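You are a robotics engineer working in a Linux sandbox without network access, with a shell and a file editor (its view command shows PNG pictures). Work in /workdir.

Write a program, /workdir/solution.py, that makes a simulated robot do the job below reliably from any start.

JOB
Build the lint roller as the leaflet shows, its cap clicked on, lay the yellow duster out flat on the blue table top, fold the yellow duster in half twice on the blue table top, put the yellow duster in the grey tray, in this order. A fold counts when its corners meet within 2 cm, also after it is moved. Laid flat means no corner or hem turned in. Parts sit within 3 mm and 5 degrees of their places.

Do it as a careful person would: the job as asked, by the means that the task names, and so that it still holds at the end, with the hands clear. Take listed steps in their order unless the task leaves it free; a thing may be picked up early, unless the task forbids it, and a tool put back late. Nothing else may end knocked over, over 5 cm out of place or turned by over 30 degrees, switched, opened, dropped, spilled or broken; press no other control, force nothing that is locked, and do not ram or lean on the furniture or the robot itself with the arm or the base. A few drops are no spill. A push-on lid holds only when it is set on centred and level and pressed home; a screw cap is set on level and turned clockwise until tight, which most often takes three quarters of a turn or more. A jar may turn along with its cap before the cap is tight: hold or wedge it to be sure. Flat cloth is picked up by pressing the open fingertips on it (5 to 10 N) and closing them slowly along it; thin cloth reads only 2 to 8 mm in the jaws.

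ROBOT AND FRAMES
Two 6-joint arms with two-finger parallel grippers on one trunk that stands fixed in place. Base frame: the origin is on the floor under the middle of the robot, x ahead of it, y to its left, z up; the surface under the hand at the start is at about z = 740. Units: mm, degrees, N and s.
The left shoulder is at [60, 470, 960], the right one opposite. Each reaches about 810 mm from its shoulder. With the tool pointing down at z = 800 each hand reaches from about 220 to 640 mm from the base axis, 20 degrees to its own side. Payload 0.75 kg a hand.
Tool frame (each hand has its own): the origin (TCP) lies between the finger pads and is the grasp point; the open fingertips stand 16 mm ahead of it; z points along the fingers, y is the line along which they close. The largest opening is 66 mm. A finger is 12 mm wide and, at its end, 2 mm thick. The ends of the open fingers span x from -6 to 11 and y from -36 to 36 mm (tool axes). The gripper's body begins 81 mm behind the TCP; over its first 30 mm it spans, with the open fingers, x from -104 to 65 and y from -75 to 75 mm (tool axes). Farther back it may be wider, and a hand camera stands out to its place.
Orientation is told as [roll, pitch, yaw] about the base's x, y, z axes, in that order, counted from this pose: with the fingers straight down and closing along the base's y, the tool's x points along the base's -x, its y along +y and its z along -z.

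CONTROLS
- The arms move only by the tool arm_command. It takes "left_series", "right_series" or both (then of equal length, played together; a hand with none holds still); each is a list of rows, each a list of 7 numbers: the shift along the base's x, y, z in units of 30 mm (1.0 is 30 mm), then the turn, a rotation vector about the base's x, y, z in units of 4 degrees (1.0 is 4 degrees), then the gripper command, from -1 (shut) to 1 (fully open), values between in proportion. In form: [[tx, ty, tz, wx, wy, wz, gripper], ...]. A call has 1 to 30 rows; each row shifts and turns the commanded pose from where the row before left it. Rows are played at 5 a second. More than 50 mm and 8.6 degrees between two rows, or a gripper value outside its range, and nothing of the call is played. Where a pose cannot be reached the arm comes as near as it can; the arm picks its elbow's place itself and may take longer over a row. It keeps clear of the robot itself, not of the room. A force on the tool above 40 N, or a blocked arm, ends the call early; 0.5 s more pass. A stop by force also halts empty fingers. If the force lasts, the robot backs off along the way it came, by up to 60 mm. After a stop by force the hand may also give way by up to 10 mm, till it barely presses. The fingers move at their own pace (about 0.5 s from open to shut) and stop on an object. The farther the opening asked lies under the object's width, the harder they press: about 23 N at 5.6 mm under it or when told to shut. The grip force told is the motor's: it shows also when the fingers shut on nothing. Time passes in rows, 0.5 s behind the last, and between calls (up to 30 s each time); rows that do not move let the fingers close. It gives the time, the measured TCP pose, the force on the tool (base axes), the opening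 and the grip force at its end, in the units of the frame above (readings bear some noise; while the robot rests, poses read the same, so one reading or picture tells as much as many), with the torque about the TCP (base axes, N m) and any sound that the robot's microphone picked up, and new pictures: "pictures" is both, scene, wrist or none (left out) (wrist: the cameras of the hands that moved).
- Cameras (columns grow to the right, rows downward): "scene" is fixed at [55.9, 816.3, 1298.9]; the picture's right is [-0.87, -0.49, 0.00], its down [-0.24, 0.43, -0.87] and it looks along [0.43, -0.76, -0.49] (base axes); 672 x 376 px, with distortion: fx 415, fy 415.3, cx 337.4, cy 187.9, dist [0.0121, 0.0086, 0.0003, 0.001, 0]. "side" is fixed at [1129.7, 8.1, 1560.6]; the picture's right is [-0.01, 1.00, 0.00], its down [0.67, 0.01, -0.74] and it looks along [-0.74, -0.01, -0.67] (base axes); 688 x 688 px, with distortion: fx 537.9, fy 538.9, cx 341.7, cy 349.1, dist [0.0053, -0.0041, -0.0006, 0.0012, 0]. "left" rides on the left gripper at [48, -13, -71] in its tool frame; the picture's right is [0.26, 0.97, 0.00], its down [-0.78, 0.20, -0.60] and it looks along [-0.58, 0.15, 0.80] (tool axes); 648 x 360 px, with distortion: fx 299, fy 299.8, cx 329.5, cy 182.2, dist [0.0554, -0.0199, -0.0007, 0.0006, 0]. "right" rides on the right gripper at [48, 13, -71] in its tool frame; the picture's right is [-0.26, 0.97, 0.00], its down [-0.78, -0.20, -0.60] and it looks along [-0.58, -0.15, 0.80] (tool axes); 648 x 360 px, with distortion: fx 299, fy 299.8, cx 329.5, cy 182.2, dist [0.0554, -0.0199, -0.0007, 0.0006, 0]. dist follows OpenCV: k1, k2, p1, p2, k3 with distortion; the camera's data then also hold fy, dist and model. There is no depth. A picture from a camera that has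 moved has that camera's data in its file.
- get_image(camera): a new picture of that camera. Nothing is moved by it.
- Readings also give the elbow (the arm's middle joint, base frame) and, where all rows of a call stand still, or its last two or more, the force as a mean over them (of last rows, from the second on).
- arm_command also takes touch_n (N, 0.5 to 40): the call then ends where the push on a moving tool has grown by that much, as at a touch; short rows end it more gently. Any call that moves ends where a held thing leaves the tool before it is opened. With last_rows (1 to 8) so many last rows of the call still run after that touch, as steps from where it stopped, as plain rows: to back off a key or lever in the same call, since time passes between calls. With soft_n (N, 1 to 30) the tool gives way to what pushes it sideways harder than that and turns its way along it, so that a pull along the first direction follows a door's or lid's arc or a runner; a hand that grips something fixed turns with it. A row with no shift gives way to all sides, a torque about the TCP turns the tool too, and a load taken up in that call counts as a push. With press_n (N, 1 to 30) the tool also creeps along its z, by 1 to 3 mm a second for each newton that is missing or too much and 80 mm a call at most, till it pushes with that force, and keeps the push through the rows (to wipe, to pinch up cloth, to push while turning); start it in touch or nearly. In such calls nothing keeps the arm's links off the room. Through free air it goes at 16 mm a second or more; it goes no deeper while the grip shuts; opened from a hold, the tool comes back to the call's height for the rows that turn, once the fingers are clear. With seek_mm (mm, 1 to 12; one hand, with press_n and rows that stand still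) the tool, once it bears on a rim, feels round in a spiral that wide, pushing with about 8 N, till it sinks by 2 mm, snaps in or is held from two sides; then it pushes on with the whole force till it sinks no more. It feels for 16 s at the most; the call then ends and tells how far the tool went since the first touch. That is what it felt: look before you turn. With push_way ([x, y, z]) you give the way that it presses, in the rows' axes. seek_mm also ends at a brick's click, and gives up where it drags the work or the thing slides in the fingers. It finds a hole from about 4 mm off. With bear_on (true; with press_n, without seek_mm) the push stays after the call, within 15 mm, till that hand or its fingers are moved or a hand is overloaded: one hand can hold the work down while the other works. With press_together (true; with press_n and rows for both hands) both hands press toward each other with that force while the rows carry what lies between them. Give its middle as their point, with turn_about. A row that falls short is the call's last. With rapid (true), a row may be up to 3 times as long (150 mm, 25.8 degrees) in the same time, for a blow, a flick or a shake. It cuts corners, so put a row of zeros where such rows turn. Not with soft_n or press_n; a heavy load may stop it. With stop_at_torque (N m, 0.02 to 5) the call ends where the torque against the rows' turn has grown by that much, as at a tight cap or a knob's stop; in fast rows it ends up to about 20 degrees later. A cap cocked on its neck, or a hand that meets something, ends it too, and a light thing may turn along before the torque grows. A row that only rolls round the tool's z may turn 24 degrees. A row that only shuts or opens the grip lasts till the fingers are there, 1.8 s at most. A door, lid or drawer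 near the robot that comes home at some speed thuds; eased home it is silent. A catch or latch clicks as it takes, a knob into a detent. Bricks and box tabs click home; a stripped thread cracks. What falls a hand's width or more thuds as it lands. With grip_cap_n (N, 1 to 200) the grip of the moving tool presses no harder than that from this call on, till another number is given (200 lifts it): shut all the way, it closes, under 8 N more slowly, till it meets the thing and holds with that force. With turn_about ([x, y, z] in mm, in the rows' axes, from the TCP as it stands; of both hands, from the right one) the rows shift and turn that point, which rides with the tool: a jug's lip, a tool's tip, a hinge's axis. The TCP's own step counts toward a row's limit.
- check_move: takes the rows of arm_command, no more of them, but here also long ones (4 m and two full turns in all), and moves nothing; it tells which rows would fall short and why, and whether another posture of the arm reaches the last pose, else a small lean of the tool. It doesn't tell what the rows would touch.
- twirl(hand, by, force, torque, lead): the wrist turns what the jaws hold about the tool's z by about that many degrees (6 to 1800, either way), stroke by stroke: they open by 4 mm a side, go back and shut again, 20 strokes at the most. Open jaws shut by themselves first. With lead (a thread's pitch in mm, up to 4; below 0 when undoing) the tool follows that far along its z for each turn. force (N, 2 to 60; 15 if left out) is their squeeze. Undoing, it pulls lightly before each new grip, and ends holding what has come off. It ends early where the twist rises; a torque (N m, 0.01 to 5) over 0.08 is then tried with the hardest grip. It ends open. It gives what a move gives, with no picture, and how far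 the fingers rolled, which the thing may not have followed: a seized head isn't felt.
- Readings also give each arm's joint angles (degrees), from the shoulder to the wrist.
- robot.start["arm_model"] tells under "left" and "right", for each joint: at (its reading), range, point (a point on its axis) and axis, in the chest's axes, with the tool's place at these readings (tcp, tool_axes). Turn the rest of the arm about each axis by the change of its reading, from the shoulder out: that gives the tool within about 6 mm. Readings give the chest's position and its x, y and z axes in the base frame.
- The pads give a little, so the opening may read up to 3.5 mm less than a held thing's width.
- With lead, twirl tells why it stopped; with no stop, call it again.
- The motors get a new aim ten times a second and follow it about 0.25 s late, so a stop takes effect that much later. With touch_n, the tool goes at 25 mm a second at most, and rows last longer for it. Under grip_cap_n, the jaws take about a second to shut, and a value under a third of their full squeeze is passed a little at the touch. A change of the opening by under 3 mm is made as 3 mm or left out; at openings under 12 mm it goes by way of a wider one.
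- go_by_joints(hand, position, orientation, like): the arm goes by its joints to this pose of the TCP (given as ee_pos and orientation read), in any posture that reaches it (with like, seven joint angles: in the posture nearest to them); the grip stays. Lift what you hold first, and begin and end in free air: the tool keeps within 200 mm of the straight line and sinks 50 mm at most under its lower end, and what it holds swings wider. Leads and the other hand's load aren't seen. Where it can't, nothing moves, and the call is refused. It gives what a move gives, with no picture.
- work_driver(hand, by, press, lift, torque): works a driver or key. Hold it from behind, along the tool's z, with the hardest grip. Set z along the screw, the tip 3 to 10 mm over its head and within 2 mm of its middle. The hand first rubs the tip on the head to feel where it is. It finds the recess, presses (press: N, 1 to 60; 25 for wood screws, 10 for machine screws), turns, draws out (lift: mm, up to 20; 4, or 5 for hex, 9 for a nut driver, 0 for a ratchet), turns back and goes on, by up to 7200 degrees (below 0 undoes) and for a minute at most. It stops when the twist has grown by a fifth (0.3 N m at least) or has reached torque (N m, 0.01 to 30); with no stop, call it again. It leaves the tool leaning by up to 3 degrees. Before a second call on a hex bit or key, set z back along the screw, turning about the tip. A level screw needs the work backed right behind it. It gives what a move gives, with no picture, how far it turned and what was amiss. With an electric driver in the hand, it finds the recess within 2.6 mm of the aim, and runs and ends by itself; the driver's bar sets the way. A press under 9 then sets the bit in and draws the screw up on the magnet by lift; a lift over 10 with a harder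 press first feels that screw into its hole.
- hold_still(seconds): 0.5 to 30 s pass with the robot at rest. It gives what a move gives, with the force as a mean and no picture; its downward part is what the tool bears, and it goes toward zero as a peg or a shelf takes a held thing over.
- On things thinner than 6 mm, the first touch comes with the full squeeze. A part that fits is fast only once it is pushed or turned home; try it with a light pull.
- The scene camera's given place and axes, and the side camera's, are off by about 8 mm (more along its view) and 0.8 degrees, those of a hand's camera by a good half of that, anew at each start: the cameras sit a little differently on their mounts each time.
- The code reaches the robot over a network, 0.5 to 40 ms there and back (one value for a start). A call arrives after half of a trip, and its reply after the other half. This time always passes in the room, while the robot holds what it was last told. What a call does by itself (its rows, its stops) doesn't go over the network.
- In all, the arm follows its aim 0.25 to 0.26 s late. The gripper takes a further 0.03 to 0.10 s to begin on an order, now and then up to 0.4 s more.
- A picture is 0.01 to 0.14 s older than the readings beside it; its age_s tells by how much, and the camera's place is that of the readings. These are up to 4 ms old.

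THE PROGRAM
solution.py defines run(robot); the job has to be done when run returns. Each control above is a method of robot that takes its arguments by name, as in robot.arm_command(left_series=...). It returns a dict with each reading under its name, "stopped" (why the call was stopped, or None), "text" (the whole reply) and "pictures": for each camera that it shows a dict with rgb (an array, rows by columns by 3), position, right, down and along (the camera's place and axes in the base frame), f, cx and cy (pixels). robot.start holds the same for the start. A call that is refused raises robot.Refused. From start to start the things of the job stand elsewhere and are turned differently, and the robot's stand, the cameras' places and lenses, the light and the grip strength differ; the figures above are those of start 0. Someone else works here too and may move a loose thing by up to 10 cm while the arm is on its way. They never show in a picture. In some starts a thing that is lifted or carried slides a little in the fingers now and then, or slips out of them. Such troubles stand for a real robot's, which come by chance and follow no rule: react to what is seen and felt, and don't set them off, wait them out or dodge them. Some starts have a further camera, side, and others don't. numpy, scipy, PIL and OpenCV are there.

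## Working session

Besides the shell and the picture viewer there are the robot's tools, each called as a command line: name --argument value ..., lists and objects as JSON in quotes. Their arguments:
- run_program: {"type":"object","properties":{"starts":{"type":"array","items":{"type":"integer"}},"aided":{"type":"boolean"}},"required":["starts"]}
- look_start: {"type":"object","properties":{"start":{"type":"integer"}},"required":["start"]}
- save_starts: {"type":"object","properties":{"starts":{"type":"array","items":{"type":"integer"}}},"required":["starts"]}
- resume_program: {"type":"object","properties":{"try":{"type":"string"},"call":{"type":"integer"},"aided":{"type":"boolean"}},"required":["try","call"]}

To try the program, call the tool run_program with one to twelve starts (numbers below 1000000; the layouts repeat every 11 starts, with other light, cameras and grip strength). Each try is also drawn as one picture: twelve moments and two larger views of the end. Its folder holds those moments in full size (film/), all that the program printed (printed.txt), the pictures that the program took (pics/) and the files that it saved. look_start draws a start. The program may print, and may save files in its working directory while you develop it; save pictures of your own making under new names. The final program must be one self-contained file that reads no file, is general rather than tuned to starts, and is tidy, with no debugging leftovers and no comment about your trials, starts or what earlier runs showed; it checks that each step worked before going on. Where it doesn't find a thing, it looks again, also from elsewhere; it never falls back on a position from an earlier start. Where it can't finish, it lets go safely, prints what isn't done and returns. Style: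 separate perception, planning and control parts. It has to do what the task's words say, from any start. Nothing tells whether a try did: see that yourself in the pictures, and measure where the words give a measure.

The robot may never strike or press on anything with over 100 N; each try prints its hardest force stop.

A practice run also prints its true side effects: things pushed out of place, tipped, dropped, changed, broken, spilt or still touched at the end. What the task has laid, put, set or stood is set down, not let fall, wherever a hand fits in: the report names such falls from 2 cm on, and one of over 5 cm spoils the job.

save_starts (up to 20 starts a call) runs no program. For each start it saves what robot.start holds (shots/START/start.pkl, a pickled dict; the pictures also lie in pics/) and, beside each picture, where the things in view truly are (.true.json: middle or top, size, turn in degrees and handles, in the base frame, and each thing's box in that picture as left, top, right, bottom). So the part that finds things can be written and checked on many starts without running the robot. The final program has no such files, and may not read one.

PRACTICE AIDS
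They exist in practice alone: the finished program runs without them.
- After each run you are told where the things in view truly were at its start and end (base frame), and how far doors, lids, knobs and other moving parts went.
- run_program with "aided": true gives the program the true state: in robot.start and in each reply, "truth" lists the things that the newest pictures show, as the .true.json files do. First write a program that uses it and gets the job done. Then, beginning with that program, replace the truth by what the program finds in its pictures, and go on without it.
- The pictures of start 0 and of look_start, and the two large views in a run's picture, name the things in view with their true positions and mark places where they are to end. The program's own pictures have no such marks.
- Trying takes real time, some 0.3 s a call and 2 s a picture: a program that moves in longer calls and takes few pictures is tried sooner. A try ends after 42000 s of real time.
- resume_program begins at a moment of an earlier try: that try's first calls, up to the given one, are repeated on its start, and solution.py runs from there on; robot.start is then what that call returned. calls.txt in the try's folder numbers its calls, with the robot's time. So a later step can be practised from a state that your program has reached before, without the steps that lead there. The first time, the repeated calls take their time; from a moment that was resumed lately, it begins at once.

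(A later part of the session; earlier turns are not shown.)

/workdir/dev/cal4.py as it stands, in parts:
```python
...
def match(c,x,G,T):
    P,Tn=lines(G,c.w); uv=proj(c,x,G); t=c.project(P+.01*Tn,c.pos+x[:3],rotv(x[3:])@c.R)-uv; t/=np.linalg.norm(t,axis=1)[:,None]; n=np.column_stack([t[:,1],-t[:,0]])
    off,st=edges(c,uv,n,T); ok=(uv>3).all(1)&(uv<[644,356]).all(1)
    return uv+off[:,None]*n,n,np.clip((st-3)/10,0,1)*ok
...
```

```bash
cd /workdir; cat > dev/seq.py <<'E'
import sys,glob,re
for r in sorted(glob.glob(f'/workdir/runs/{sys.argv[1]}_*')):
    try: L=open(r+'/out.txt').read().split('\n')
    except OSError: continue
    out=[]; on=False; rt=0
    for l in L:
        if 'checkpoint cover' in l: on=True
        if not on and not re.search('Failure|Error|Trying|found|stop: stop',l): continue
        m=re.match(r'\[(\d+)\] t=\d+ rt=(\d+) (.*)',l); b=m.group(3) if m else l
        if b.startswith('pinch'): w=b.split()[-1]; out.append(b[6].upper()+w)
        elif b.startswith('taut'): out.append('T'+b.split()[1])
        elif b.startswith('toward'): out.append('>')
        elif b.startswith('away'): out.append('<')
        elif b.startswith('hem'): out.append('h'+b.split()[-1])
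        elif b.startswith('FLAT'): out.append(f'[{m.group(1)}]FLAT'+(re.search(r'open (\S+)',b).group(1) if 'open' in b else ''))
        elif b.startswith('GAPS'):
            g=[round(float(x)) for x in b[5:].strip('[] ').split()]; out.append(f'[{m.group(1)}]G'+(str(g[5]) if g[5]<150 else f'{g[0]},{g[1]}' if g[0]<150 else '-'))
        elif b.startswith('scoop'): out.append('S'+b.split()[-1])
        elif b.startswith('LOST'): out.append(f'[{m.group(1)}]LOST')
        elif b.startswith('take_tip failed'): out.append(f'[{m.group(1)}]XTIP')
        elif b.startswith('SHORT'): out.append('s')
        elif b.startswith('DONE 4'): out.append('**DONE**')
        elif b.startswith('found'): out.append(b[:10])
        elif 'passed its limit' in b: out.append('F!'+b.split(']')[0].strip()+']')
        elif b.startswith(('Spreading','Trying')): out.append('{'+b.split(': ')[1][4:40]+'}')
        elif re.match(r'[\w<>.]*(Lost|Failure|Error|Refused)',b): out.append('!'+b[-45:]+'!')
        if m: rt=m.group(2)
    print(r.split('start')[-1],f'({rt}s)',' '.join(out),'\n')
E
python3 dev/seq.py 036; ls runs/036_start55 runs/036_start57
```

```text
52 (5964s) R2.2 L3.9 T355 > R3.1 T242 < h346 R2.5 L2.5 T340 [514]FLAT0.91 h347 R2.5 L2.8 T343 < h354 R3.1 L2.5 T334 [613]FLAT1.0 [620]G- [701]G70,72 {duster doesn't lie as it should.} R7.3 L2.2 T357 > R3.4 T235 < h215 R3.1 L2.5 T301 < h348 R2.8 L2.8 T337 [919]FLAT0.93 h362 R2.5 L2.8 T344 < h350 R2.2 L2.5 T327 [1018]FLAT0.98 [1025]G- [1060]G4,18 s [1139]G24 S8.1 [1160]G24 S6.4 [1191]G34 S9.2 [1210]G36 S9.0 [1230]G37 S4.2 [1255]G56 {duster doesn't lie as it should.} !<run_path>.Failure: dev time limit! 

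53 (4815s) R2.6 L1.6 T375 > R2.2 T272 < h326 R2.9 L2.2 T317 [570]FLAT0.98 h350 R2.2 L2.1 T339 < h354 R2.2 L2.2 T334 [668]FLAT0.93 h352 R2.2 L2.1 T331 < h348 R2.2 L2.1 T336 [766]FLAT0.89 h350 R2.7 L2.6 T320 < h348 R2.7 L2.1 T329 [864]FLAT0.94 h351 R2.7 L3.5 T337 < h347 R2.6 L2.2 {duster doesn't come to lie flat.} R2.6 L2.4 T371 > R3.5 T301 < h310 R2.2 L2.6 T332 [1108]FLAT0.91 h352 R2.9 L2.2 T326 !<run_path>.Failure: dev time limit! 

54 (5155s) found cap  R2.9 L4.3 T349 > R2.5 s T276 < h339 R2.3 L2.9 T332 [554]FLAT0.98 [561]G- [593]G13,15 s [625]G28 S2.2 [644]G27 {folded duster can't be picked up.} R2.5 [679]XTIP {p of the duster can't be pinched.} R6.5 [719]XTIP {p of the duster can't be pinched.} R6.7 s [759]XTIP {p of the duster can't be pinched.} F![786] R5.9 [799]XTIP {p of the duster can't be pinched.} F![825] R6.8 s [840]XTIP {p of the duster can't be pinched.} F![866] R2.0 s L4.3 T333 > R2.9 T295 < h290 R2.2 L3.6 T316 [1015]FLAT0.33 h356 R5.0 L3.8 T324 !<run_path>.Failure: dev time limit! 

55 (4143s) R1.8 s L2.6 T281 > R2.7 s T227 < h279 R2.9 L2.9 T257 < h343 R2.9 L2.5 T338 [550]FLAT0.97 [557]G- [616]G3,17 {e is no room to pinch the duster's m} R2.7 L0.0 L2.2 T369 > R2.7 s T269 < h326 R2.7 L3.8 T318 [805]FLAT0.81 h351 R2.2 L2.2 T334 < h328 R2.3 L2.2 T332 [904]FLAT0.9 h358 R2.2 L2.7 T327 < h355 R2.5 L2.7 T334 [1008]FLAT0.97 [1015]G- 

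56 (4867s) R2.2 L2.9 T370 > R2.0 T282 < h338 R2.2 L2.2 T341 [545]FLAT0.93 h354 R2.2 L2.4 T341 < h351 R2.4 L2.4 T331 [645]FLAT0.85 h352 R5.3 L2.4 T332 < h353 R2.4 L2.4 T336 [742]FLAT0.98 h360 R2.4 L2.2 T341 < h347 R2.4 L2.2 T333 [842]FLAT0.87 h356 R2.4 L2.4 T334 < h348 R2.4 L2.4 {duster doesn't come to lie flat.} R3.3 L3.3 T337 > R2.6 T330 < h320 R4.6 L7.3 T295 < h332 R3.1 L4.4 T288 !<run_path>.Failure: dev time limit! 

57 (4159s) R2.7 s L3.0 T368 > R0.0 R2.7 T301 < h260 R3.3 L2.7 T267 < h307 R3.3 L2.7 T288 < h334 R3.6 L2.7 T316 [662]FLAT0.57 h355 R3.9 L2.1 T323 < h271 R3.6 L4.2 T320 < h268 R3.0 L3.6 T327 [814]FLAT0.5 h408 R0.6 R2.1 L2.7 T370 > R2.7 T289 < h219 R2.4 L2.7 {duster doesn't come to lie flat.} R2.4 s L2.4 T376 > R2.1 

58 (4973s) found ring R4.0 L2.6 T370 > R1.7 T267 < h287 R5.0 L2.6 T268 < h327 R2.6 L2.6 T331 [601]FLAT0.93 h349 R2.6 L2.3 T341 < h346 R2.3 L2.6 T337 [703]FLAT1.0 [710]G- [744]G8,9 s [812]G56 {folded duster can't be picked up.} R9.2 [847]XTIP {p of the duster can't be pinched.} R5.0 s [885]XTIP {p of the duster can't be pinched.} R5.3 [923]XTIP {p of the duster can't be pinched.} R7.3 [961]XTIP {p of the duster can't be pinched.} [982]XTIP R6.9 [1011]XTIP {p of the duster can't be pinched.} [1032]XTIP R5.9 s [1061]XTIP {p of the duster can't be pinched.} !<run_path>.Failure: dev time limit! 

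59 (5545s) R2.6 L5.0 T369 > R2.6 T257 < h242 R4.0 L2.6 T257 < h244 R4.6 L4.3 T218 < h211 R3.3 L4.0 T231 < h266 R2.6 L2.6 T261 < h278 R4.3 L4.0 T304 < h267 R3.6 L4.3 T363 > R2.0 T257 < h220 R2.3 L4.3 T374 > R0.7 R2.3 {duster doesn't come to lie flat.} R1.7 L2.6 T366 > R2.6 T291 < h140 {duster's hem doesn't lie open.} R2.3 L4.0 T370 > R2.6 T332 !<run_path>.Failure: dev time limit! 

60 (4122s) R2.5 s L2.9 T374 > R0.0 R2.3 T245 < h312 R2.9 L2.7 T256 < h298 R4.0 L8.0 T373 > R2.3 T217 < h309 R2.5 L2.3 T373 > R2.3 T244 < h284 R2.9 L0.0 L4.6 T287 < h278 R3.4 L4.2 T356 > R2.3 T244 < h267 R2.3 L11.0 {duster doesn't come to lie flat.} R2.9 L3.6 T375 > 

61 (4148s) R5.0 L2.3 T355 > R2.3 T264 < h286 R2.6 L3.0 T286 < h269 R2.3 L9.6 T250 < h337 R2.3 L2.3 T337 [602]FLAT0.95 h352 R2.3 L0.0 L0.0 L0.0 [652]XTIP {p of the duster can't be pinched.} R3.0 s L3.3 T374 > R2.3 T283 < h280 R2.3 L3.3 T370 > R2.3 T281 < h306 R2.3 L2.6 T319 [916]FLAT0.9 h360 R3.0 L0.0 L2.6 T332 < h349 R2.6 L2.3 T331 [1028]FLAT0.91 h290 

62 (0s) {roll has slipped out of the fingers.} !re: can't find the roll standing on the table! 

63 (4867s) R4.0 L2.2 T369 > R2.6 T298 < h347 R2.2 L2.2 T334 [516]FLAT1.0 [523]G- [557]G11,36 [620]G11,35 {duster doesn't lie as it should.} R2.9 [656]XTIP {p of the duster can't be pinched.} R5.4 [696]XTIP {p of the duster can't be pinched.} R4.6 [737]XTIP {p of the duster can't be pinched.} [758]XTIP R3.5 [788]XTIP {p of the duster can't be pinched.} [809]XTIP [819]XTIP R2.6 [848]XTIP {p of the duster can't be pinched.} [869]XTIP R2.2 L3.7 T314 > R2.6 T270 < h321 R2.6 L2.2 T287 !<run_path>.Failure: dev time limit! 

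runs/036_start55:
ck_cap.pkl
ck_cover.pkl
ck_drum.pkl
ck_flat.pkl
ck_fold1.pkl
ck_lifted1.pkl
ck_ring.pkl
ck_roll.pkl
ck_survey.pkl
out.txt
pics
printed.txt
sil_1007_over.png
sil_1014_over.png
sil_369_over.png
sil_373_near.png
sil_390_over.png
sil_394_near.png
sil_422_over.png
sil_426_near.png
sil_452_over.png
sil_456_near.png
sil_468_near.png
sil_499_over.png
sil_503_near.png
sil_515_near.png
sil_549_over.png
sil_556_over.png
sil_615_over.png
sil_635_over.png
sil_639_near.png
sil_659_over.png
sil_663_near.png
sil_677_near.png
sil_717_over.png
sil_721_near.png
sil_752_over.png
sil_756_near.png
sil_768_near.png
sil_804_over.png
sil_809_near.png
sil_821_near.png
sil_853_over.png
sil_857_near.png
sil_869_near.png
sil_903_over.png
sil_908_near.png
sil_921_near.png
sil_952_over.png
sil_956_near.png
sil_971_near.png
solution.py

runs/036_start57:
ck_cap.pkl
ck_cover.pkl
ck_drum.pkl
ck_ring.pkl
ck_roll.pkl
ck_survey.pkl
out.txt
pics
printed.txt
sil_1020_over.png
sil_1024_near.png
sil_397_over.png
sil_401_near.png
sil_418_over.png
sil_422_near.png
sil_465_over.png
sil_469_near.png
sil_481_near.png
sil_517_over.png
sil_521_near.png
sil_535_near.png
sil_565_over.png
sil_569_near.png
sil_581_near.png
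sil_610_over.png
sil_614_near.png
sil_626_near.png
sil_661_over.png
sil_666_near.png
sil_678_near.png
sil_707_over.png
sil_711_near.png
sil_725_near.png
sil_754_over.png
sil_758_near.png
sil_771_near.png
sil_813_over.png
sil_818_near.png
sil_830_near.png
sil_842_near.png
sil_875_over.png
sil_879_near.png
sil_911_over.png
sil_915_near.png
sil_927_near.png
sil_952_over.png
sil_956_near.png
sil_975_over.png
sil_979_near.png
solution.py
```

```bash
cd /workdir && wc -l src/*.py && ls runs | tail -15 && python3 dev/seq.py 036 | cut -c1-900
```

```text
   242 src/a_geometry.py
   389 src/b_vision.py
   110 src/c_scene.py
   127 src/d_cloth.py
   480 src/e_planning.py
   110 src/f_control.py
    74 src/g_survey.py
   323 src/h_roller.py
   280 src/i_duster.py
   215 src/j_folding.py
  2350 total
033_start41
034_start41
035_start41
036_start52
036_start53
036_start54
036_start55
036_start56
036_start57
036_start58
036_start59
036_start60
036_start61
036_start62
036_start63
52 (5964s) R2.2 L3.9 T355 > R3.1 T242 < h346 R2.5 L2.5 T340 [514]FLAT0.91 h347 R2.5 L2.8 T343 < h354 R3.1 L2.5 T334 [613]FLAT1.0 [620]G- [701]G70,72 {duster doesn't lie as it should.} R7.3 L2.2 T357 > R3.4 T235 < h215 R3.1 L2.5 T301 < h348 R2.8 L2.8 T337 [919]FLAT0.93 h362 R2.5 L2.8 T344 < h350 R2.2 L2.5 T327 [1018]FLAT0.98 [1025]G- [1060]G4,18 s [1139]G24 S8.1 [1160]G24 S6.4 [1191]G34 S9.2 [1210]G36 S9.0 [1230]G37 S4.2 [1255]G56 {duster doesn't lie as it should.} !<run_path>.Failure: dev time limit! 

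53 (4815s) R2.6 L1.6 T375 > R2.2 T272 < h326 R2.9 L2.2 T317 [570]FLAT0.98 h350 R2.2 L2.1 T339 < h354 R2.2 L2.2 T334 [668]FLAT0.93 h352 R2.2 L2.1 T331 < h348 R2.2 L2.1 T336 [766]FLAT0.89 h350 R2.7 L2.6 T320 < h348 R2.7 L2.1 T329 [864]FLAT0.94 h351 R2.7 L3.5 T337 < h347 R2.6 L2.2 {duster doesn't come to lie flat.} R2.6 L2.4 T371 > R3.5 T301 < h310 R2.2 L2.6 T332 [1108]FLAT0.91 h352 R2.9 L2.2 T326 !<run_path>.Failure: dev time limit! 

54 (5155s) found cap  R2.9 L4.3 T349 > R2.5 s T276 < h339 R2.3 L2.9 T332 [554]FLAT0.98 [561]G- [593]G13,15 s [625]G28 S2.2 [644]G27 {folded duster can't be picked up.} R2.5 [679]XTIP {p of the duster can't be pinched.} R6.5 [719]XTIP {p of the duster can't be pinched.} R6.7 s [759]XTIP {p of the duster can't be pinched.} F![786] R5.9 [799]XTIP {p of the duster can't be pinched.} F![825] R6.8 s [840]XTIP {p of the duster can't be pinched.} F![866] R2.0 s L4.3 T333 > R2.9 T295 < h290 R2.2 L3.6 T316 [1015]FLAT0.33 h356 R5.0 L3.8 T324 !<run_path>.Failure: dev time limit! 

55 (4143s) R1.8 s L2.6 T281 > R2.7 s T227 < h279 R2.9 L2.9 T257 < h343 R2.9 L2.5 T338 [550]FLAT0.97 [557]G- [616]G3,17 {e is no room to pinch the duster's m} R2.7 L0.0 L2.2 T369 > R2.7 s T269 < h326 R2.7 L3.8 T318 [805]FLAT0.81 h351 R2.2 L2.2 T334 < h328 R2.3 L2.2 T332 [904]FLAT0.9 h358 R2.2 L2.7 T327 < h355 R2.5 L2.7 T334 [1008]FLAT0.97 [1015]G- 

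56 (4867s) R2.2 L2.9 T370 > R2.0 T282 < h338 R2.2 L2.2 T341 [545]FLAT0.93 h354 R2.2 L2.4 T341 < h351 R2.4 L2.4 T331 [645]FLAT0.85 h352 R5.3 L2.4 T332 < h353 R2.4 L2.4 T336 [742]FLAT0.98 h360 R2.4 L2.2 T341 < h347 R2.4 L2.2 T333 [842]FLAT0.87 h356 R2.4 L2.4 T334 < h348 R2.4 L2.4 {duster doesn't come to lie flat.} R3.3 L3.3 T337 > R2.6 T330 < h320 R4.6 L7.3 T295 < h332 R3.1 L4.4 T288 !<run_path>.Failure: dev time limit! 

57 (4159s) R2.7 s L3.0 T368 > R0.0 R2.7 T301 < h260 R3.3 L2.7 T267 < h307 R3.3 L2.7 T288 < h334 R3.6 L2.7 T316 [662]FLAT0.57 h355 R3.9 L2.1 T323 < h271 R3.6 L4.2 T320 < h268 R3.0 L3.6 T327 [814]FLAT0.5 h408 R0.6 R2.1 L2.7 T370 > R2.7 T289 < h219 R2.4 L2.7 {duster doesn't come to lie flat.} R2.4 s L2.4 T376 > R2.1 

58 (4973s) found ring R4.0 L2.6 T370 > R1.7 T267 < h287 R5.0 L2.6 T268 < h327 R2.6 L2.6 T331 [601]FLAT0.93 h349 R2.6 L2.3 T341 < h346 R2.3 L2.6 T337 [703]FLAT1.0 [710]G- [744]G8,9 s [812]G56 {folded duster can't be picked up.} R9.2 [847]XTIP {p of the duster can't be pinched.} R5.0 s [885]XTIP {p of the duster can't be pinched.} R5.3 [923]XTIP {p of the duster can't be pinched.} R7.3 [961]XTIP {p of the duster can't be pinched.} [982]XTIP R6.9 [1011]XTIP {p of the duster can't be pinched.} [1032]XTIP R5.9 s [1061]XTIP {p of the duster can't be pinched.} !<run_path>.Failure: dev time limit! 

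59 (5545s) R2.6 L5.0 T369 > R2.6 T257 < h242 R4.0 L2.6 T257 < h244 R4.6 L4.3 T218 < h211 R3.3 L4.0 T231 < h266 R2.6 L2.6 T261 < h278 R4.3 L4.0 T304 < h267 R3.6 L4.3 T363 > R2.0 T257 < h220 R2.3 L4.3 T374 > R0.7 R2.3 {duster doesn't come to lie flat.} R1.7 L2.6 T366 > R2.6 T291 < h140 {duster's hem doesn't lie open.} R2.3 L4.0 T370 > R2.6 T332 !<run_path>.Failure: dev time limit! 

60 (4122s) R2.5 s L2.9 T374 > R0.0 R2.3 T245 < h312 R2.9 L2.7 T256 < h298 R4.0 L8.0 T373 > R2.3 T217 < h309 R2.5 L2.3 T373 > R2.3 T244 < h284 R2.9 L0.0 L4.6 T287 < h278 R3.4 L4.2 T356 > R2.3 T244 < h267 R2.3 L11.0 {duster doesn't come to lie flat.} R2.9 L3.6 T375 > 

61 (4148s) R5.0 L2.3 T355 > R2.3 T264 < h286 R2.6 L3.0 T286 < h269 R2.3 L9.6 T250 < h337 R2.3 L2.3 T337 [602]FLAT0.95 h352 R2.3 L0.0 L0.0 L0.0 [652]XTIP {p of the duster can't be pinched.} R3.0 s L3.3 T374 > R2.3 T283 < h280 R2.3 L3.3 T370 > R2.3 T281 < h306 R2.3 L2.6 T319 [916]FLAT0.9 h360 R3.0 L0.0 L2.6 T332 < h349 R2.6 L2.3 T331 [1028]FLAT0.91 h290 

62 (0s) {roll has slipped out of the fingers.} !re: can't find the roll standing on the table! 

63 (4867s) R4.0 L2.2 T369 > R2.6 T298 < h347 R2.2 L2.2 T334 [516]FLAT1.0 [523]G- [557]G11,36 [620]G11,35 {duster doesn't lie as it should.} R2.9 [656]XTIP {p of the duster can't be pinched.} R5.4 [696]XTIP {p of the duster can't be pinched.} R4.6 [737]XTIP {p of the duster can't be pinched.} [758]XTIP R3.5 [788]XTIP {p of the duster can't be pinched.} [809]XTIP [819]XTIP R2.6 [848]XTIP {p of the duster can't be pinched.} [869]XTIP R2.2 L3.7 T314 > R2.6 T270 < h321 R2.6 L2.2 T287 !<run_path>.Failure: dev time limit! 
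```

```bash
cd /workdir && cat src/i_duster.py
```

```text
# ======================================================================================
# The job: handling the duster
# ======================================================================================

PRESS = {"press_n": 8, "push_way": [0.0, 0.0, -1.0]}
# While they press, the fingertips creep away from the shoulder by about this much.
CREEP = 3.5
# What the jaws read on a pleat lies below this for one layer of cloth, and above it for two.
ONE_LAYER = 3.1


def stop(x, y, z, azimuth=0.0, lean=0.0):
    return Pose(np.array([x, y, z], float), tool_axes(azimuth, lean))


def gaze(rig, hand, targets, distance, azimuth):
    """Views of those points of the table that the hand can look at."""
    views = []
    for target in targets:
        pose = plan_gaze(rig.scene, rig.arms[hand], target, distance, azimuth)
        if pose is None: note('no gaze',hand,target) #D
        if pose is not None:
            rig.travel(hand, pose, opening=OPEN)
            views.append(rig.look(hand))
            views[-1].mask(rig.scene.blocks())
    return views


def look_over(rig, hand, targets, azimuth, z=CLOTH_Z):
    """The duster's silhouette, from views of the targets or else of the whole table."""
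    views = gaze(rig, hand, targets, 400, azimuth)
    cloth = Silhouette(views, *CLOTH_AREA, 2.0, z)
    if cloth.area < 3000:
        views += gaze(rig, hand, [(x, -SIDES[hand] * y) for y in (0, 350) for x in (260, 400, 540)], 400, azimuth)
        cloth = Silhouette(views, *CLOTH_AREA, 2.0, z)
    show(cloth,'over') #D
    if cloth.area < 3000:
        raise Setback("the duster isn't in sight")
    return cloth


def holds_cloth(rig, hand):
    return rig.openings[hand] == SHUT and rig.width(hand) > 0.8


def check_hold(rig, hands=HANDS):
    if not all(holds_cloth(rig, hand) for hand in hands):
        note('LOST',[rig.width(h) for h in hands]) #D
        raise Setback("the duster has slipped out of the fingers")


def line_between(rig):
    return line_through({hand: rig.tips(hand) for hand in HANDS})


def touch_down(rig, poses, rise=8):
    """Bring the open fingertips from just above down on the cloth; from the given rise on, they feel their way."""
    poses = {hand: pose.shifted(at_height(-CREEP * toward(rig.arms[hand].outward(pose.p)), rise))
             for hand, pose in poses.items()}
    for more in (16, 4):
        rig.move_all({hand: pose.shifted(more * UP) for hand, pose in poses.items()}, 8, rest=0)
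    for hand, pose in poses.items():
        rig.settle(hand, pose, 1.5, 3)
    rig.grip(poses, PINCH_OPENING, 8 + rise // 4, grip_cap_n=200, **PRESS)


def gather(rig, hands, shift=(0, 0)):
    """Close the pressing fingertips along the cloth, while the hands shift."""
    shares = np.linspace(0.1, 1, 10)
    paths = {hand: [rig.pose(hand).shifted(share * at_height(shift, 0)) for share in shares] for hand in hands}
    if rig.play(paths, 0, (PINCH_OPENING, SHUT), **PRESS):
        rig.grip(hands, (min(map(rig.width, hands)), SHUT), 4, **PRESS)
    rig.grip(hands, SHUT)


def pinch(rig, hand, pose):
    """Pinch up a pleat of cloth. Returns whether the fingers hold it."""
    rig.travel(hand, pose.shifted(45 * UP), opening=PINCH_OPENING)
    touch_down(rig, {hand: pose})
    a=rig.pose(hand); f=rig.force(hand)[2] #D
    gather(rig, [hand])
    rig.shift(hand, 28 * UP, pace=8)
    note('pinch',hand,pose.to_world(TIPS)[:2],'az',round(wrap(heading(pose.R[:,1])-90)),'lean',round(lean_of(pose)),a.p-pose.p,'F',f,'w',rig.width(hand)) #D
    return holds_cloth(rig, hand)


def take_tip(rig, hand, tip, way, azimuths=None):
    """Look closely at a tip of the duster that points a given way, and pinch it."""
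    arm = rig.arms[hand]
    outward = arm.outward(tip)
    for attempt in range(3):
        targets = [tip - 20 * way + ahead * toward(outward) for ahead in (-35, 35)]
        near = Silhouette(gaze(rig, hand, targets, 240, outward), tip - 120, tip + 120, 1.0)
        rim = near.rim[near.sure & (norm(near.rim - tip) < 60)]
        if not len(rim):
            show(near,'nothing') #D
            break
        tip = rim[(rim @ way).argmax()]
        pose = plan_pinch(rig.scene, arm, near, tip - 10 * attempt * way,
                          outward + np.arange(-110, 111, 10) if azimuths is None else azimuths)
        show(near,'near',[tip]+([] if pose is None else [pose.to_world(TIPS+[0,y,0])[:2] for y in (-23,23)])) #D
        if pose is None:
            break
        if pinch(rig, hand, pose):
            return
    note('take_tip failed',hand) #D
    raise Setback("a tip of the duster can't be pinched")


def release(rig, hands, opening=PINCH_OPENING):
    """Open the fingers slowly and draw them off the cloth."""
    rig.grip(hands, (SHUT, opening), 1 + int(opening / 6.5))
    rig.move_all({hand: backed_off(rig.pose(hand), 80) for hand in hands}, 12)


def bring_to_height(rig, hands, height):
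    rig.lead({hand: [Pose(at_height(rig.tips(hand), TABLE_Z + height), rig.pose(hand).R)] for hand in hands}, 15)


def clear_hands(rig):
    """Set down what the hands still hold of the duster, and take them out of the way."""
    holding_hands = [hand for hand in HANDS if holds_cloth(rig, hand)]
    if holding_hands:
        bring_to_height(rig, holding_hands, 45)
        release(rig, holding_hands)
    park(rig, sorted(HANDS, key=lambda hand: -rig.tips(hand)[2]))


def tauten(rig, most):
    """Move the hands apart until the cloth pulls at them. Returns the span at which it is just straight."""
    pulls = []
    while line_between(rig).span < most:
        along = at_height(toward(line_between(rig).angle), 0)
        rig.play({hand: [rig.pose(hand).shifted(4 * side * along)] for hand, side in SIDES.items()}, 0)
        check_hold(rig)
        pulls.append((rig.force("right") - rig.force("left")) @ along / 2)
        if len(pulls) > 2 and pulls[-1] > min(pulls[1:]) + 3 or len(pulls) > 60:
            break
    note('  pulls',round(line_between(rig).span),np.array(pulls[-12:])) #D
    return line_between(rig).span - 6


# ======================================================================================
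# The job: spreading the duster
# ======================================================================================

class Spreading:
    """Brings the duster from a heap to lie flat.

    The tail of a cloth that was hung up and then drawn out along the table is one of its corners,
    and the hem across from one that is held straight hangs free. So each grip leads to a better one.
    """

    def __init__(self, rig):
        self.rig = rig
        self.near, self.middle = plan_ground(rig.scene)
        self.by_hem = False

    def both(self, *places):
        """Lead both hands through places: how far from the near side, at which height, how far apart."""
        def stop_for(side, x, z, span):
            turn, lean = (90, leans_apart(span)[0]) if self.by_hem else (25, 0)
            return stop(self.near + x, self.middle + side * span / 2, TABLE_Z + z, -side * turn, lean)

        places = np.vstack([places[:1]] + [np.linspace(a, b, 4)[1:] for a, b in zip(places, places[1:])])
        stops = {hand: [stop_for(side, *place) for place in places] for hand, side in SIDES.items()}
        stops["left"] = [given_room(self.rig.scene, self.rig.arms["left"], place, np.array([0, -1, 0]))
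                         for place in stops["left"]]
        self.rig.lead(stops)
        check_hold(self.rig)

    def hang_up(self):
        """Lift the duster clear of the table and straighten it between the hands. Returns their span."""
        rig, span = self.rig, np.clip(line_between(self.rig).span - 15, 210, 290 if self.by_hem else 230)
        bring_to_height(rig, HANDS, 140)
        self.both((150, 280, span), (150, 390, span))
        span=tauten(rig, 375); duster(rig,tag=f'taut {span:.0f}'); return span #D
        return tauten(rig, 375)

    def look(self, *aheads):
        return look_over(self.rig, "right", [(self.near + ahead, self.middle - 20) for ahead in aheads], 15)

    def take_heap(self):
        """Take the duster by the right hand at the first of its tips that can be pinched."""
        for turn in (0, 60, -60, 130, -130):
            heap = self.look(70, 210, 350)
            way = toward(self.rig.arms["right"].outward(heap.centre()) + 180 + turn)
            try:
                return take_tip(self.rig, "right", heap.tip(way), way)
            except Setback:
                continue
        raise Setback("the duster can't be picked up")

    def draw_out(self):
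        """Draw the duster out to the right by the right hand, and give its tail to the left hand."""
        rig, x, y = self.rig, self.near + 110, max(self.middle, -90)
        bring_to_height(rig, ["right"], 210)
        rig.lead({"right": [stop(x, y, 1130, 50), stop(x, y + 90, 1240, 55)]}, 35, rest=4)
        duster(rig,tag='hang') #D
        rig.lead({"right": [stop(x, y + 150, 1205, 55), stop(x, y + 60, 1060, 50), stop(x, y - 100, 920, 45),
                            stop(x, y - 270, 830, 45)]})
        duster(rig,tag='drawn') #D
        check_hold(rig, ["right"])
        strip = look_over(rig, "left", [(x, y + 160), (x, y + 20)], -80)
        hold = rig.tips("right")[:2]
        tail = strip.rim[norm(strip.rim - hold).argmax()]
        take_tip(rig, "left", tail, unit(tail - hold))

    def take_tail(self, span):
        """Draw the duster out toward the robot and give its tail to the right hand."""
        slack = np.clip(span - 60, 220, 280)
        self.both((350, 375, span), (320, 290, span), (195, 135, span), (90, 60, slack), (34, 18, slack))
        duster(self.rig,tag='toward') #D
        release(self.rig, ["right"])
        take_tip(self.rig, "right", self.look(170, 310).tip(toward(-10)), toward(-10))
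        self.by_hem = False

    def lay_free_hem(self, span):
        """Lay the lower part of the duster out on the near side, and let go of it."""
        self.both((-5, 355, span), (10, 335, span), (110, 295, span), (190, 262, span), (290, 165, span),
                  (280, 100, 250), (260, 22, 250))
        duster(self.rig,tag='away') #D
        release(self.rig, HANDS)
        park(self.rig, ["left"])

    def take_hem(self, cloth):
        """Take the duster's two near corners."""
        tips = {hand: cloth.tip(toward(180 - 45 * side)) for hand, side in SIDES.items()}
        line = line_through(tips)
        note('hem',*tips.values(),round(line.span)) #D
        if line.span < 200:
            raise Setback("the duster's hem doesn't lie open")
        for hand in HANDS[::-1]:
            take_tip(self.rig, hand, tips[hand], toward(line.angle + 90 - 45 * SIDES[hand]),
                     line.inward(hand) + (np.arange(-30, 31, 10) if line.span < 300 else np.zeros(1)))
        self.by_hem = True

    def lay_flat(self, span):
        """Lay the duster out toward the robot, and smooth the pleats out of the corners that were held."""
        rig = self.rig
        self.both((400, 345, span), (392, 322, span), (340, 285, span), (215, 140, span), (120, 58, span), (56, 14, span))
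        duster(rig,tag='laid') #D
        rig.grip(HANDS, SHUT, 8, **PRESS)
        rig.move_all({hand: rig.pose(hand).shifted([-PINCH_OPENING / 2 - 2, 0, 0]) for hand in HANDS}, 2.5,
                     rest=0, opening=(SHUT, PINCH_OPENING + 4), **PRESS)
        rig.move_all({hand: rig.pose(hand).shifted(80 * UP) for hand in HANDS}, 10)
        park(rig, ["left"])

    def is_flat(self, cloth):
        corners = cloth.corners()
        cut, stray = rim_faults(cloth, corners)
        duster(self.rig,tag=f'FLAT? sides {sides_of(corners)} cut {cut:.1f} stray {stray:.1f} area {cloth.area/350**2:.3f}') #D
        return np.abs(sides_of(corners) - CLOTH_SIZE - 3).max() < 13 and cut < 12 and stray < 9

    def run(self):
        """Returns the middle of the flat duster."""
        self.take_heap()
        self.draw_out()
        self.take_tail(self.hang_up())
        fresh = False
        for _ in range(9):
            span = self.hang_up()
            budget() #D
            if span > 355:
                self.take_tail(span)
                fresh = False
            elif fresh and span > 312 and max(map(self.rig.width, HANDS)) < ONE_LAYER + 0.6:
                self.lay_flat(span)
                cloth = self.look(40, 175, 310)
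                if self.is_flat(cloth):
                    return cloth.centre()
                self.take_hem(cloth)
                fresh = False
            else:
                self.lay_free_hem(span)
                self.take_hem(self.look(80, 210))
                fresh = True
        raise Setback("the duster doesn't come to lie flat")
```

```bash
cd /workdir && cat src/j_folding.py
```

```text
# ======================================================================================
# The job: folding the duster and putting it away
# ======================================================================================

# A fold: the layers that it doubles, the duster's length along its crease, how far within the edges the
# hands pinch, how much longer the leading half is taken, and the turns that the crease may be laid at.
Fold = namedtuple("Fold", "layers width margin lead turns")
FIRST_FOLD = Fold(1, CLOTH_SIZE, 12, 7, (90, 82, 75, 68, 98, 105))
SECOND_FOLD = Fold(2, CLOTH_SIZE / 2, 16, 0, (0, -20, 20))


def look_at_rectangle(rig, centre, size, z=CLOTH_Z):
    """The corners of the duster, which has to lie near a place as a rectangle of a given length and width."""
    aheads = (-130, 0, 130) if size[0] > 200 else (-70, 70)
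    cloth = look_over(rig, "right", [centre + [ahead, 0] for ahead in aheads], 15, z)
    corners = cloth.corners()
    errors = np.sort(sides_of(corners))[::-1] - np.repeat(size, 2)
    c=duster(rig,tag=f'RECT {size} sides {sides_of(corners)} faults {np.array(rim_faults(cloth,corners))}'); note('GAPS',np.sort(norm(c[:,None]-c[None])[np.triu_indices(4,1)])) #D
    if errors.max() > 22 or errors.min() < -18:
        raise Setback("the duster doesn't lie as it should")
    return corners


def hover_over(rig, line, margin):
    """Look from just above at both ends of the duster's middle line. Returns the line as seen there, or None."""
    poses, ends = plan_crease(rig.scene, rig.arms, line), {}
    if poses is None:
        raise Setback("there is no room to pinch the duster's middle")
    for hand in HANDS:
        rig.travel(hand, backed_off(poses[hand], 42), opening=PINCH_OPENING)
        view, azimuth = rig.look(hand), line.inward(hand)
        edge = find_edge(view, line.end(hand), azimuth)
        middle = find_middle(view, line.end(hand), azimuth)
        note('hover',hand,edge,middle,'%.3f'%LAST[0]) #D
        if edge is None:
            return None
        ends[hand] = line.end(hand) + (edge + margin) * toward(azimuth) + (middle or 0) * toward(azimuth + 90)
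    return line_through(ends)


def pinch_middle(rig, line, fold):
    """Pinch both ends of the middle line, again and again until the halves on both sides are as long as wanted."""
    lead = toward(line.angle + 90)
    poses = plan_crease(rig.scene, rig.arms, line._replace(centre=line.centre - fold.lead / 2 * lead))
    if poses is None:
        raise Setback("there is no room to pinch the duster's middle")
    for attempt in range(4):
        touch_down(rig, poses)
        for h in poses: v=rig.look(h,**PRESS); note('  open',h,find_middle(v,rig.tips(h)[:2],line.inward(h)),'%.3f'%LAST[0],rig.pose(h).p-poses[h].p,rig.force(h)[2],'roll %.1f'%np.degrees(np.arcsin(rig.pose(h).R[2,1]))) #D
        gather(rig, poses)
        again = {}
        for hand, pose in poses.items():
            inward, across = toward(line.inward(hand)), toward(line.inward(hand) + 90)
            middle = find_pinched_middle(rig.look(hand), rig.tips(hand)[:2], line.inward(hand))
            note('  shut',hand,middle,(LAST[:2]*1000).round(),LAST[2:4],'want %.1f'%(fold.lead/2*lead@across),'w',rig.width(hand)) #D
            error = 0.0 if middle is None else middle - fold.lead / 2 * lead @ across
            thin = rig.width(hand) < (0.8 if fold.layers == 1 else ONE_LAYER)
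            if thin or abs(error) > 2 + fold.layers / 2 + attempt / 2:
                again[hand] = pose.shifted(at_height(0.8 * error * across + 3 * thin * inward, 0))
        if not again or attempt == 3:
            break
        rig.grip(again, SHUT, 4, **PRESS)
        rig.grip(again, (SHUT, PINCH_OPENING), 9, **PRESS)
        poses = again
    check_hold(rig)


def fold_once(rig, fold, centre, along, then):
    """Lift the duster by its middle line, so that its halves hang together, and lay it down folded.

    Returns the middle of the folded duster and the way in which its fold faces.
    """
    for _ in range(3):
        corners = look_at_rectangle(rig, centre, (CLOTH_SIZE, fold.width))
        line = hover_over(rig, middle_line(corners.mean(0), side_along(corners, along), fold.margin), fold.margin)
        if line is not None:
            break
        park(rig)
    else:
        raise Setback("the duster's edges don't show")
    laying = plan_laying(rig.scene, rig.arms, line.span, fold.turns, then)
    note('crease',line.centre,round(line.angle),round(line.span),laying and (laying[0].centre,laying[0].angle,laying[2][1][0]),round(LAST[0])) #D
    if laying is None:
        raise Setback("there is no room to fold the duster")
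    laid, way, steps = laying
    pinch_middle(rig, line, fold)
    line, (back, height) = line_between(rig)._replace(span=line.span - 3), steps[0]
    rig.lead(line.stops(way, [(0, 60), (0, height)]), 15)
    check_hold(rig)
    duster(rig,tag='lifted'); checkpoint(rig,f'lifted{fold.layers}') #D
    rig.lead(swing(line, laid._replace(centre=laid.centre + back * way), height), 20, rest=3)
    duster(rig,tag='turned') #D
    rig.lead(laid.stops(way, steps[1:]), 15)
    duster(rig,tag='folded') #D
    check_hold(rig)
    release(rig, HANDS, 20)
    park(rig)
    return laid.centre - FOLD_TRAIL * way, way


def scoop(rig, centre, way):
    """Hang the folded duster from the right hand by its last fold, which faces a given way."""
    for _ in range(4):
        corners = look_at_rectangle(rig, centre, (CLOTH_SIZE / 2,) * 2, CLOTH_Z + 6)
        ends = corners[np.argsort(corners @ way)[2:]]
        inward = max((toward(heading(ends[1] - ends[0]) + turn) for turn in (90, -90)), key=lambda v: -v @ way)
        pose = plan_scoop(rig.scene, rig.arms["right"], ends.mean(0), inward)
        if pose is None:
            break
        rig.travel("right", pose.shifted(50 * UP), opening=PINCH_OPENING)
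        rig.look('right') #D
        touch_down(rig, {"right": pose}, 16)
        rig.look('right',**PRESS); a=rig.tips('right') #D
        gather(rig, ["right"], PINCH_OPENING / 2 * inward)
        place = rig.tips("right")[:2]
        rig.look('right') #D
        rig.shift("right", 20 * UP, pace=8)
        rig.look('right'); note('scoop',ends.mean(0),a,place,'w',rig.width('right')) #D
        if 2.5 < rig.width("right") < 6.5:
            azimuth = heading(inward) - 90
            rig.lead({"right": [stop(*(place + by * inward), z, azimuth) for by, z in ((25, 830), (90, 945))]}, 20)
            check_hold(rig, ["right"])
            return
        release(rig, ["right"], 20)
    raise Setback("the folded duster can't be picked up")


def lay_packet(rig, place, way, steps):
    """Lay the hanging, folded duster down along steps that end with the fingertips at a place."""
    stops = plan_trailing(rig.arms["right"], place, way, steps)
    rig.lead({"right": stops[:1]}, 20, rest=2)
    duster(rig,tag='hangs') #D
    rig.lead({"right": stops[1:]}, 15)
    check_hold(rig, ["right"])
    release(rig, ["right"], 20)
    return place - (CLOTH_SIZE / 4 - FLAP) * way


def fold_twice(rig, centre):
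    """Returns the middle of the folded duster and the way in which its last fold faces."""
    def can_fold(scene, line, way):
        second = middle_line(line.centre - FOLD_TRAIL * way, SECOND_FOLD.width * way, SECOND_FOLD.margin)
        return all(plan_crease(scene, rig.arms, second._replace(centre=second.centre + by * way)) for by in (-8, 8))

    def can_scoop(scene, line, way):
        return all(plan_scoop(scene, rig.arms["right"], line.centre + by * way, -way) for by in (0, 35))

    centre, way = fold_once(rig, FIRST_FOLD, centre, toward(90), can_fold)
    checkpoint(rig,'fold1'); note(centre,way) #D
    centre, way = fold_once(rig, SECOND_FOLD, centre, way, can_scoop)
    checkpoint(rig,'fold2'); note(centre,way) #D
    # Laying crimps the lowest layer; hung up by its fold once more, the duster falls even.
    scoop(rig, centre, way)
    place = np.array([plan_ground(rig.scene).near + 115, rig.scene.tray.p[1] + TRAY_SIZE / 2 + 85])
    return lay_packet(rig, place, toward(-90), ramp(260)), toward(-90)


def put_in_tray(rig, centre, way):
    """Draw the folded duster over the tray's wall, which holds its hems back until its fold is down."""
    locate_tray(rig)
    checkpoint(rig,'relaid'); note(centre,way) #D
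    scoop(rig, centre, way)
    tray = rig.scene.tray
    way = -tray.R[:2, 1]
    place = tray.p[:2] + (CLOTH_SIZE / 4 - FLAP + 17) * way
    lay_packet(rig, place, way, [(-290, 205), (-265, 175), (-145, 120), (-25, 60), (0, 28)])
    corners = look_at_rectangle(rig, tray.p[:2], (CLOTH_SIZE / 2,) * 2, TRAY_FLOOR + 8)
    note('INTRAY',corners-tray.p[:2]) #D
    if not rig.scene.in_tray(corners, 0):
        raise Setback("the duster doesn't lie within the tray")


# ======================================================================================
# The job as a whole
# ======================================================================================

STEPS = ("build the lint roller", "lay the duster out flat", "fold the duster twice", "put the duster in the tray")


def do_job(rig):
    """Does the job, and yields from time to time how many of its steps stand done."""
    survey(rig)
    checkpoint(rig,'survey') #D
    build_roller(rig)
    for _ in range(8):
        yield 1
        try:
            budget() #D
            locate_tray(rig)
            centre = Spreading(rig).run()
            checkpoint(rig,'flat'); note(centre) #D
            yield 2
            packet = fold_twice(rig, centre)
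            yield 3
            put_in_tray(rig, *packet)
            yield 4
            return
        except Setback as setback:
            print(f"Spreading the duster anew: {setback}.")
            clear_hands(rig)
    raise Failure("the duster keeps going astray")


def run(robot):
    rig, done = Rig(robot), 0
    try:
        for done in do_job(rig):
            continue
    except (Failure, Setback, robot.Refused) as reason:
        print(f"Giving up: {reason}. Not done: {'; '.join(STEPS[done:])}.")
    if rig.held[BUILDER] is not None:
        let_go(rig)
    clear_hands(rig)
```

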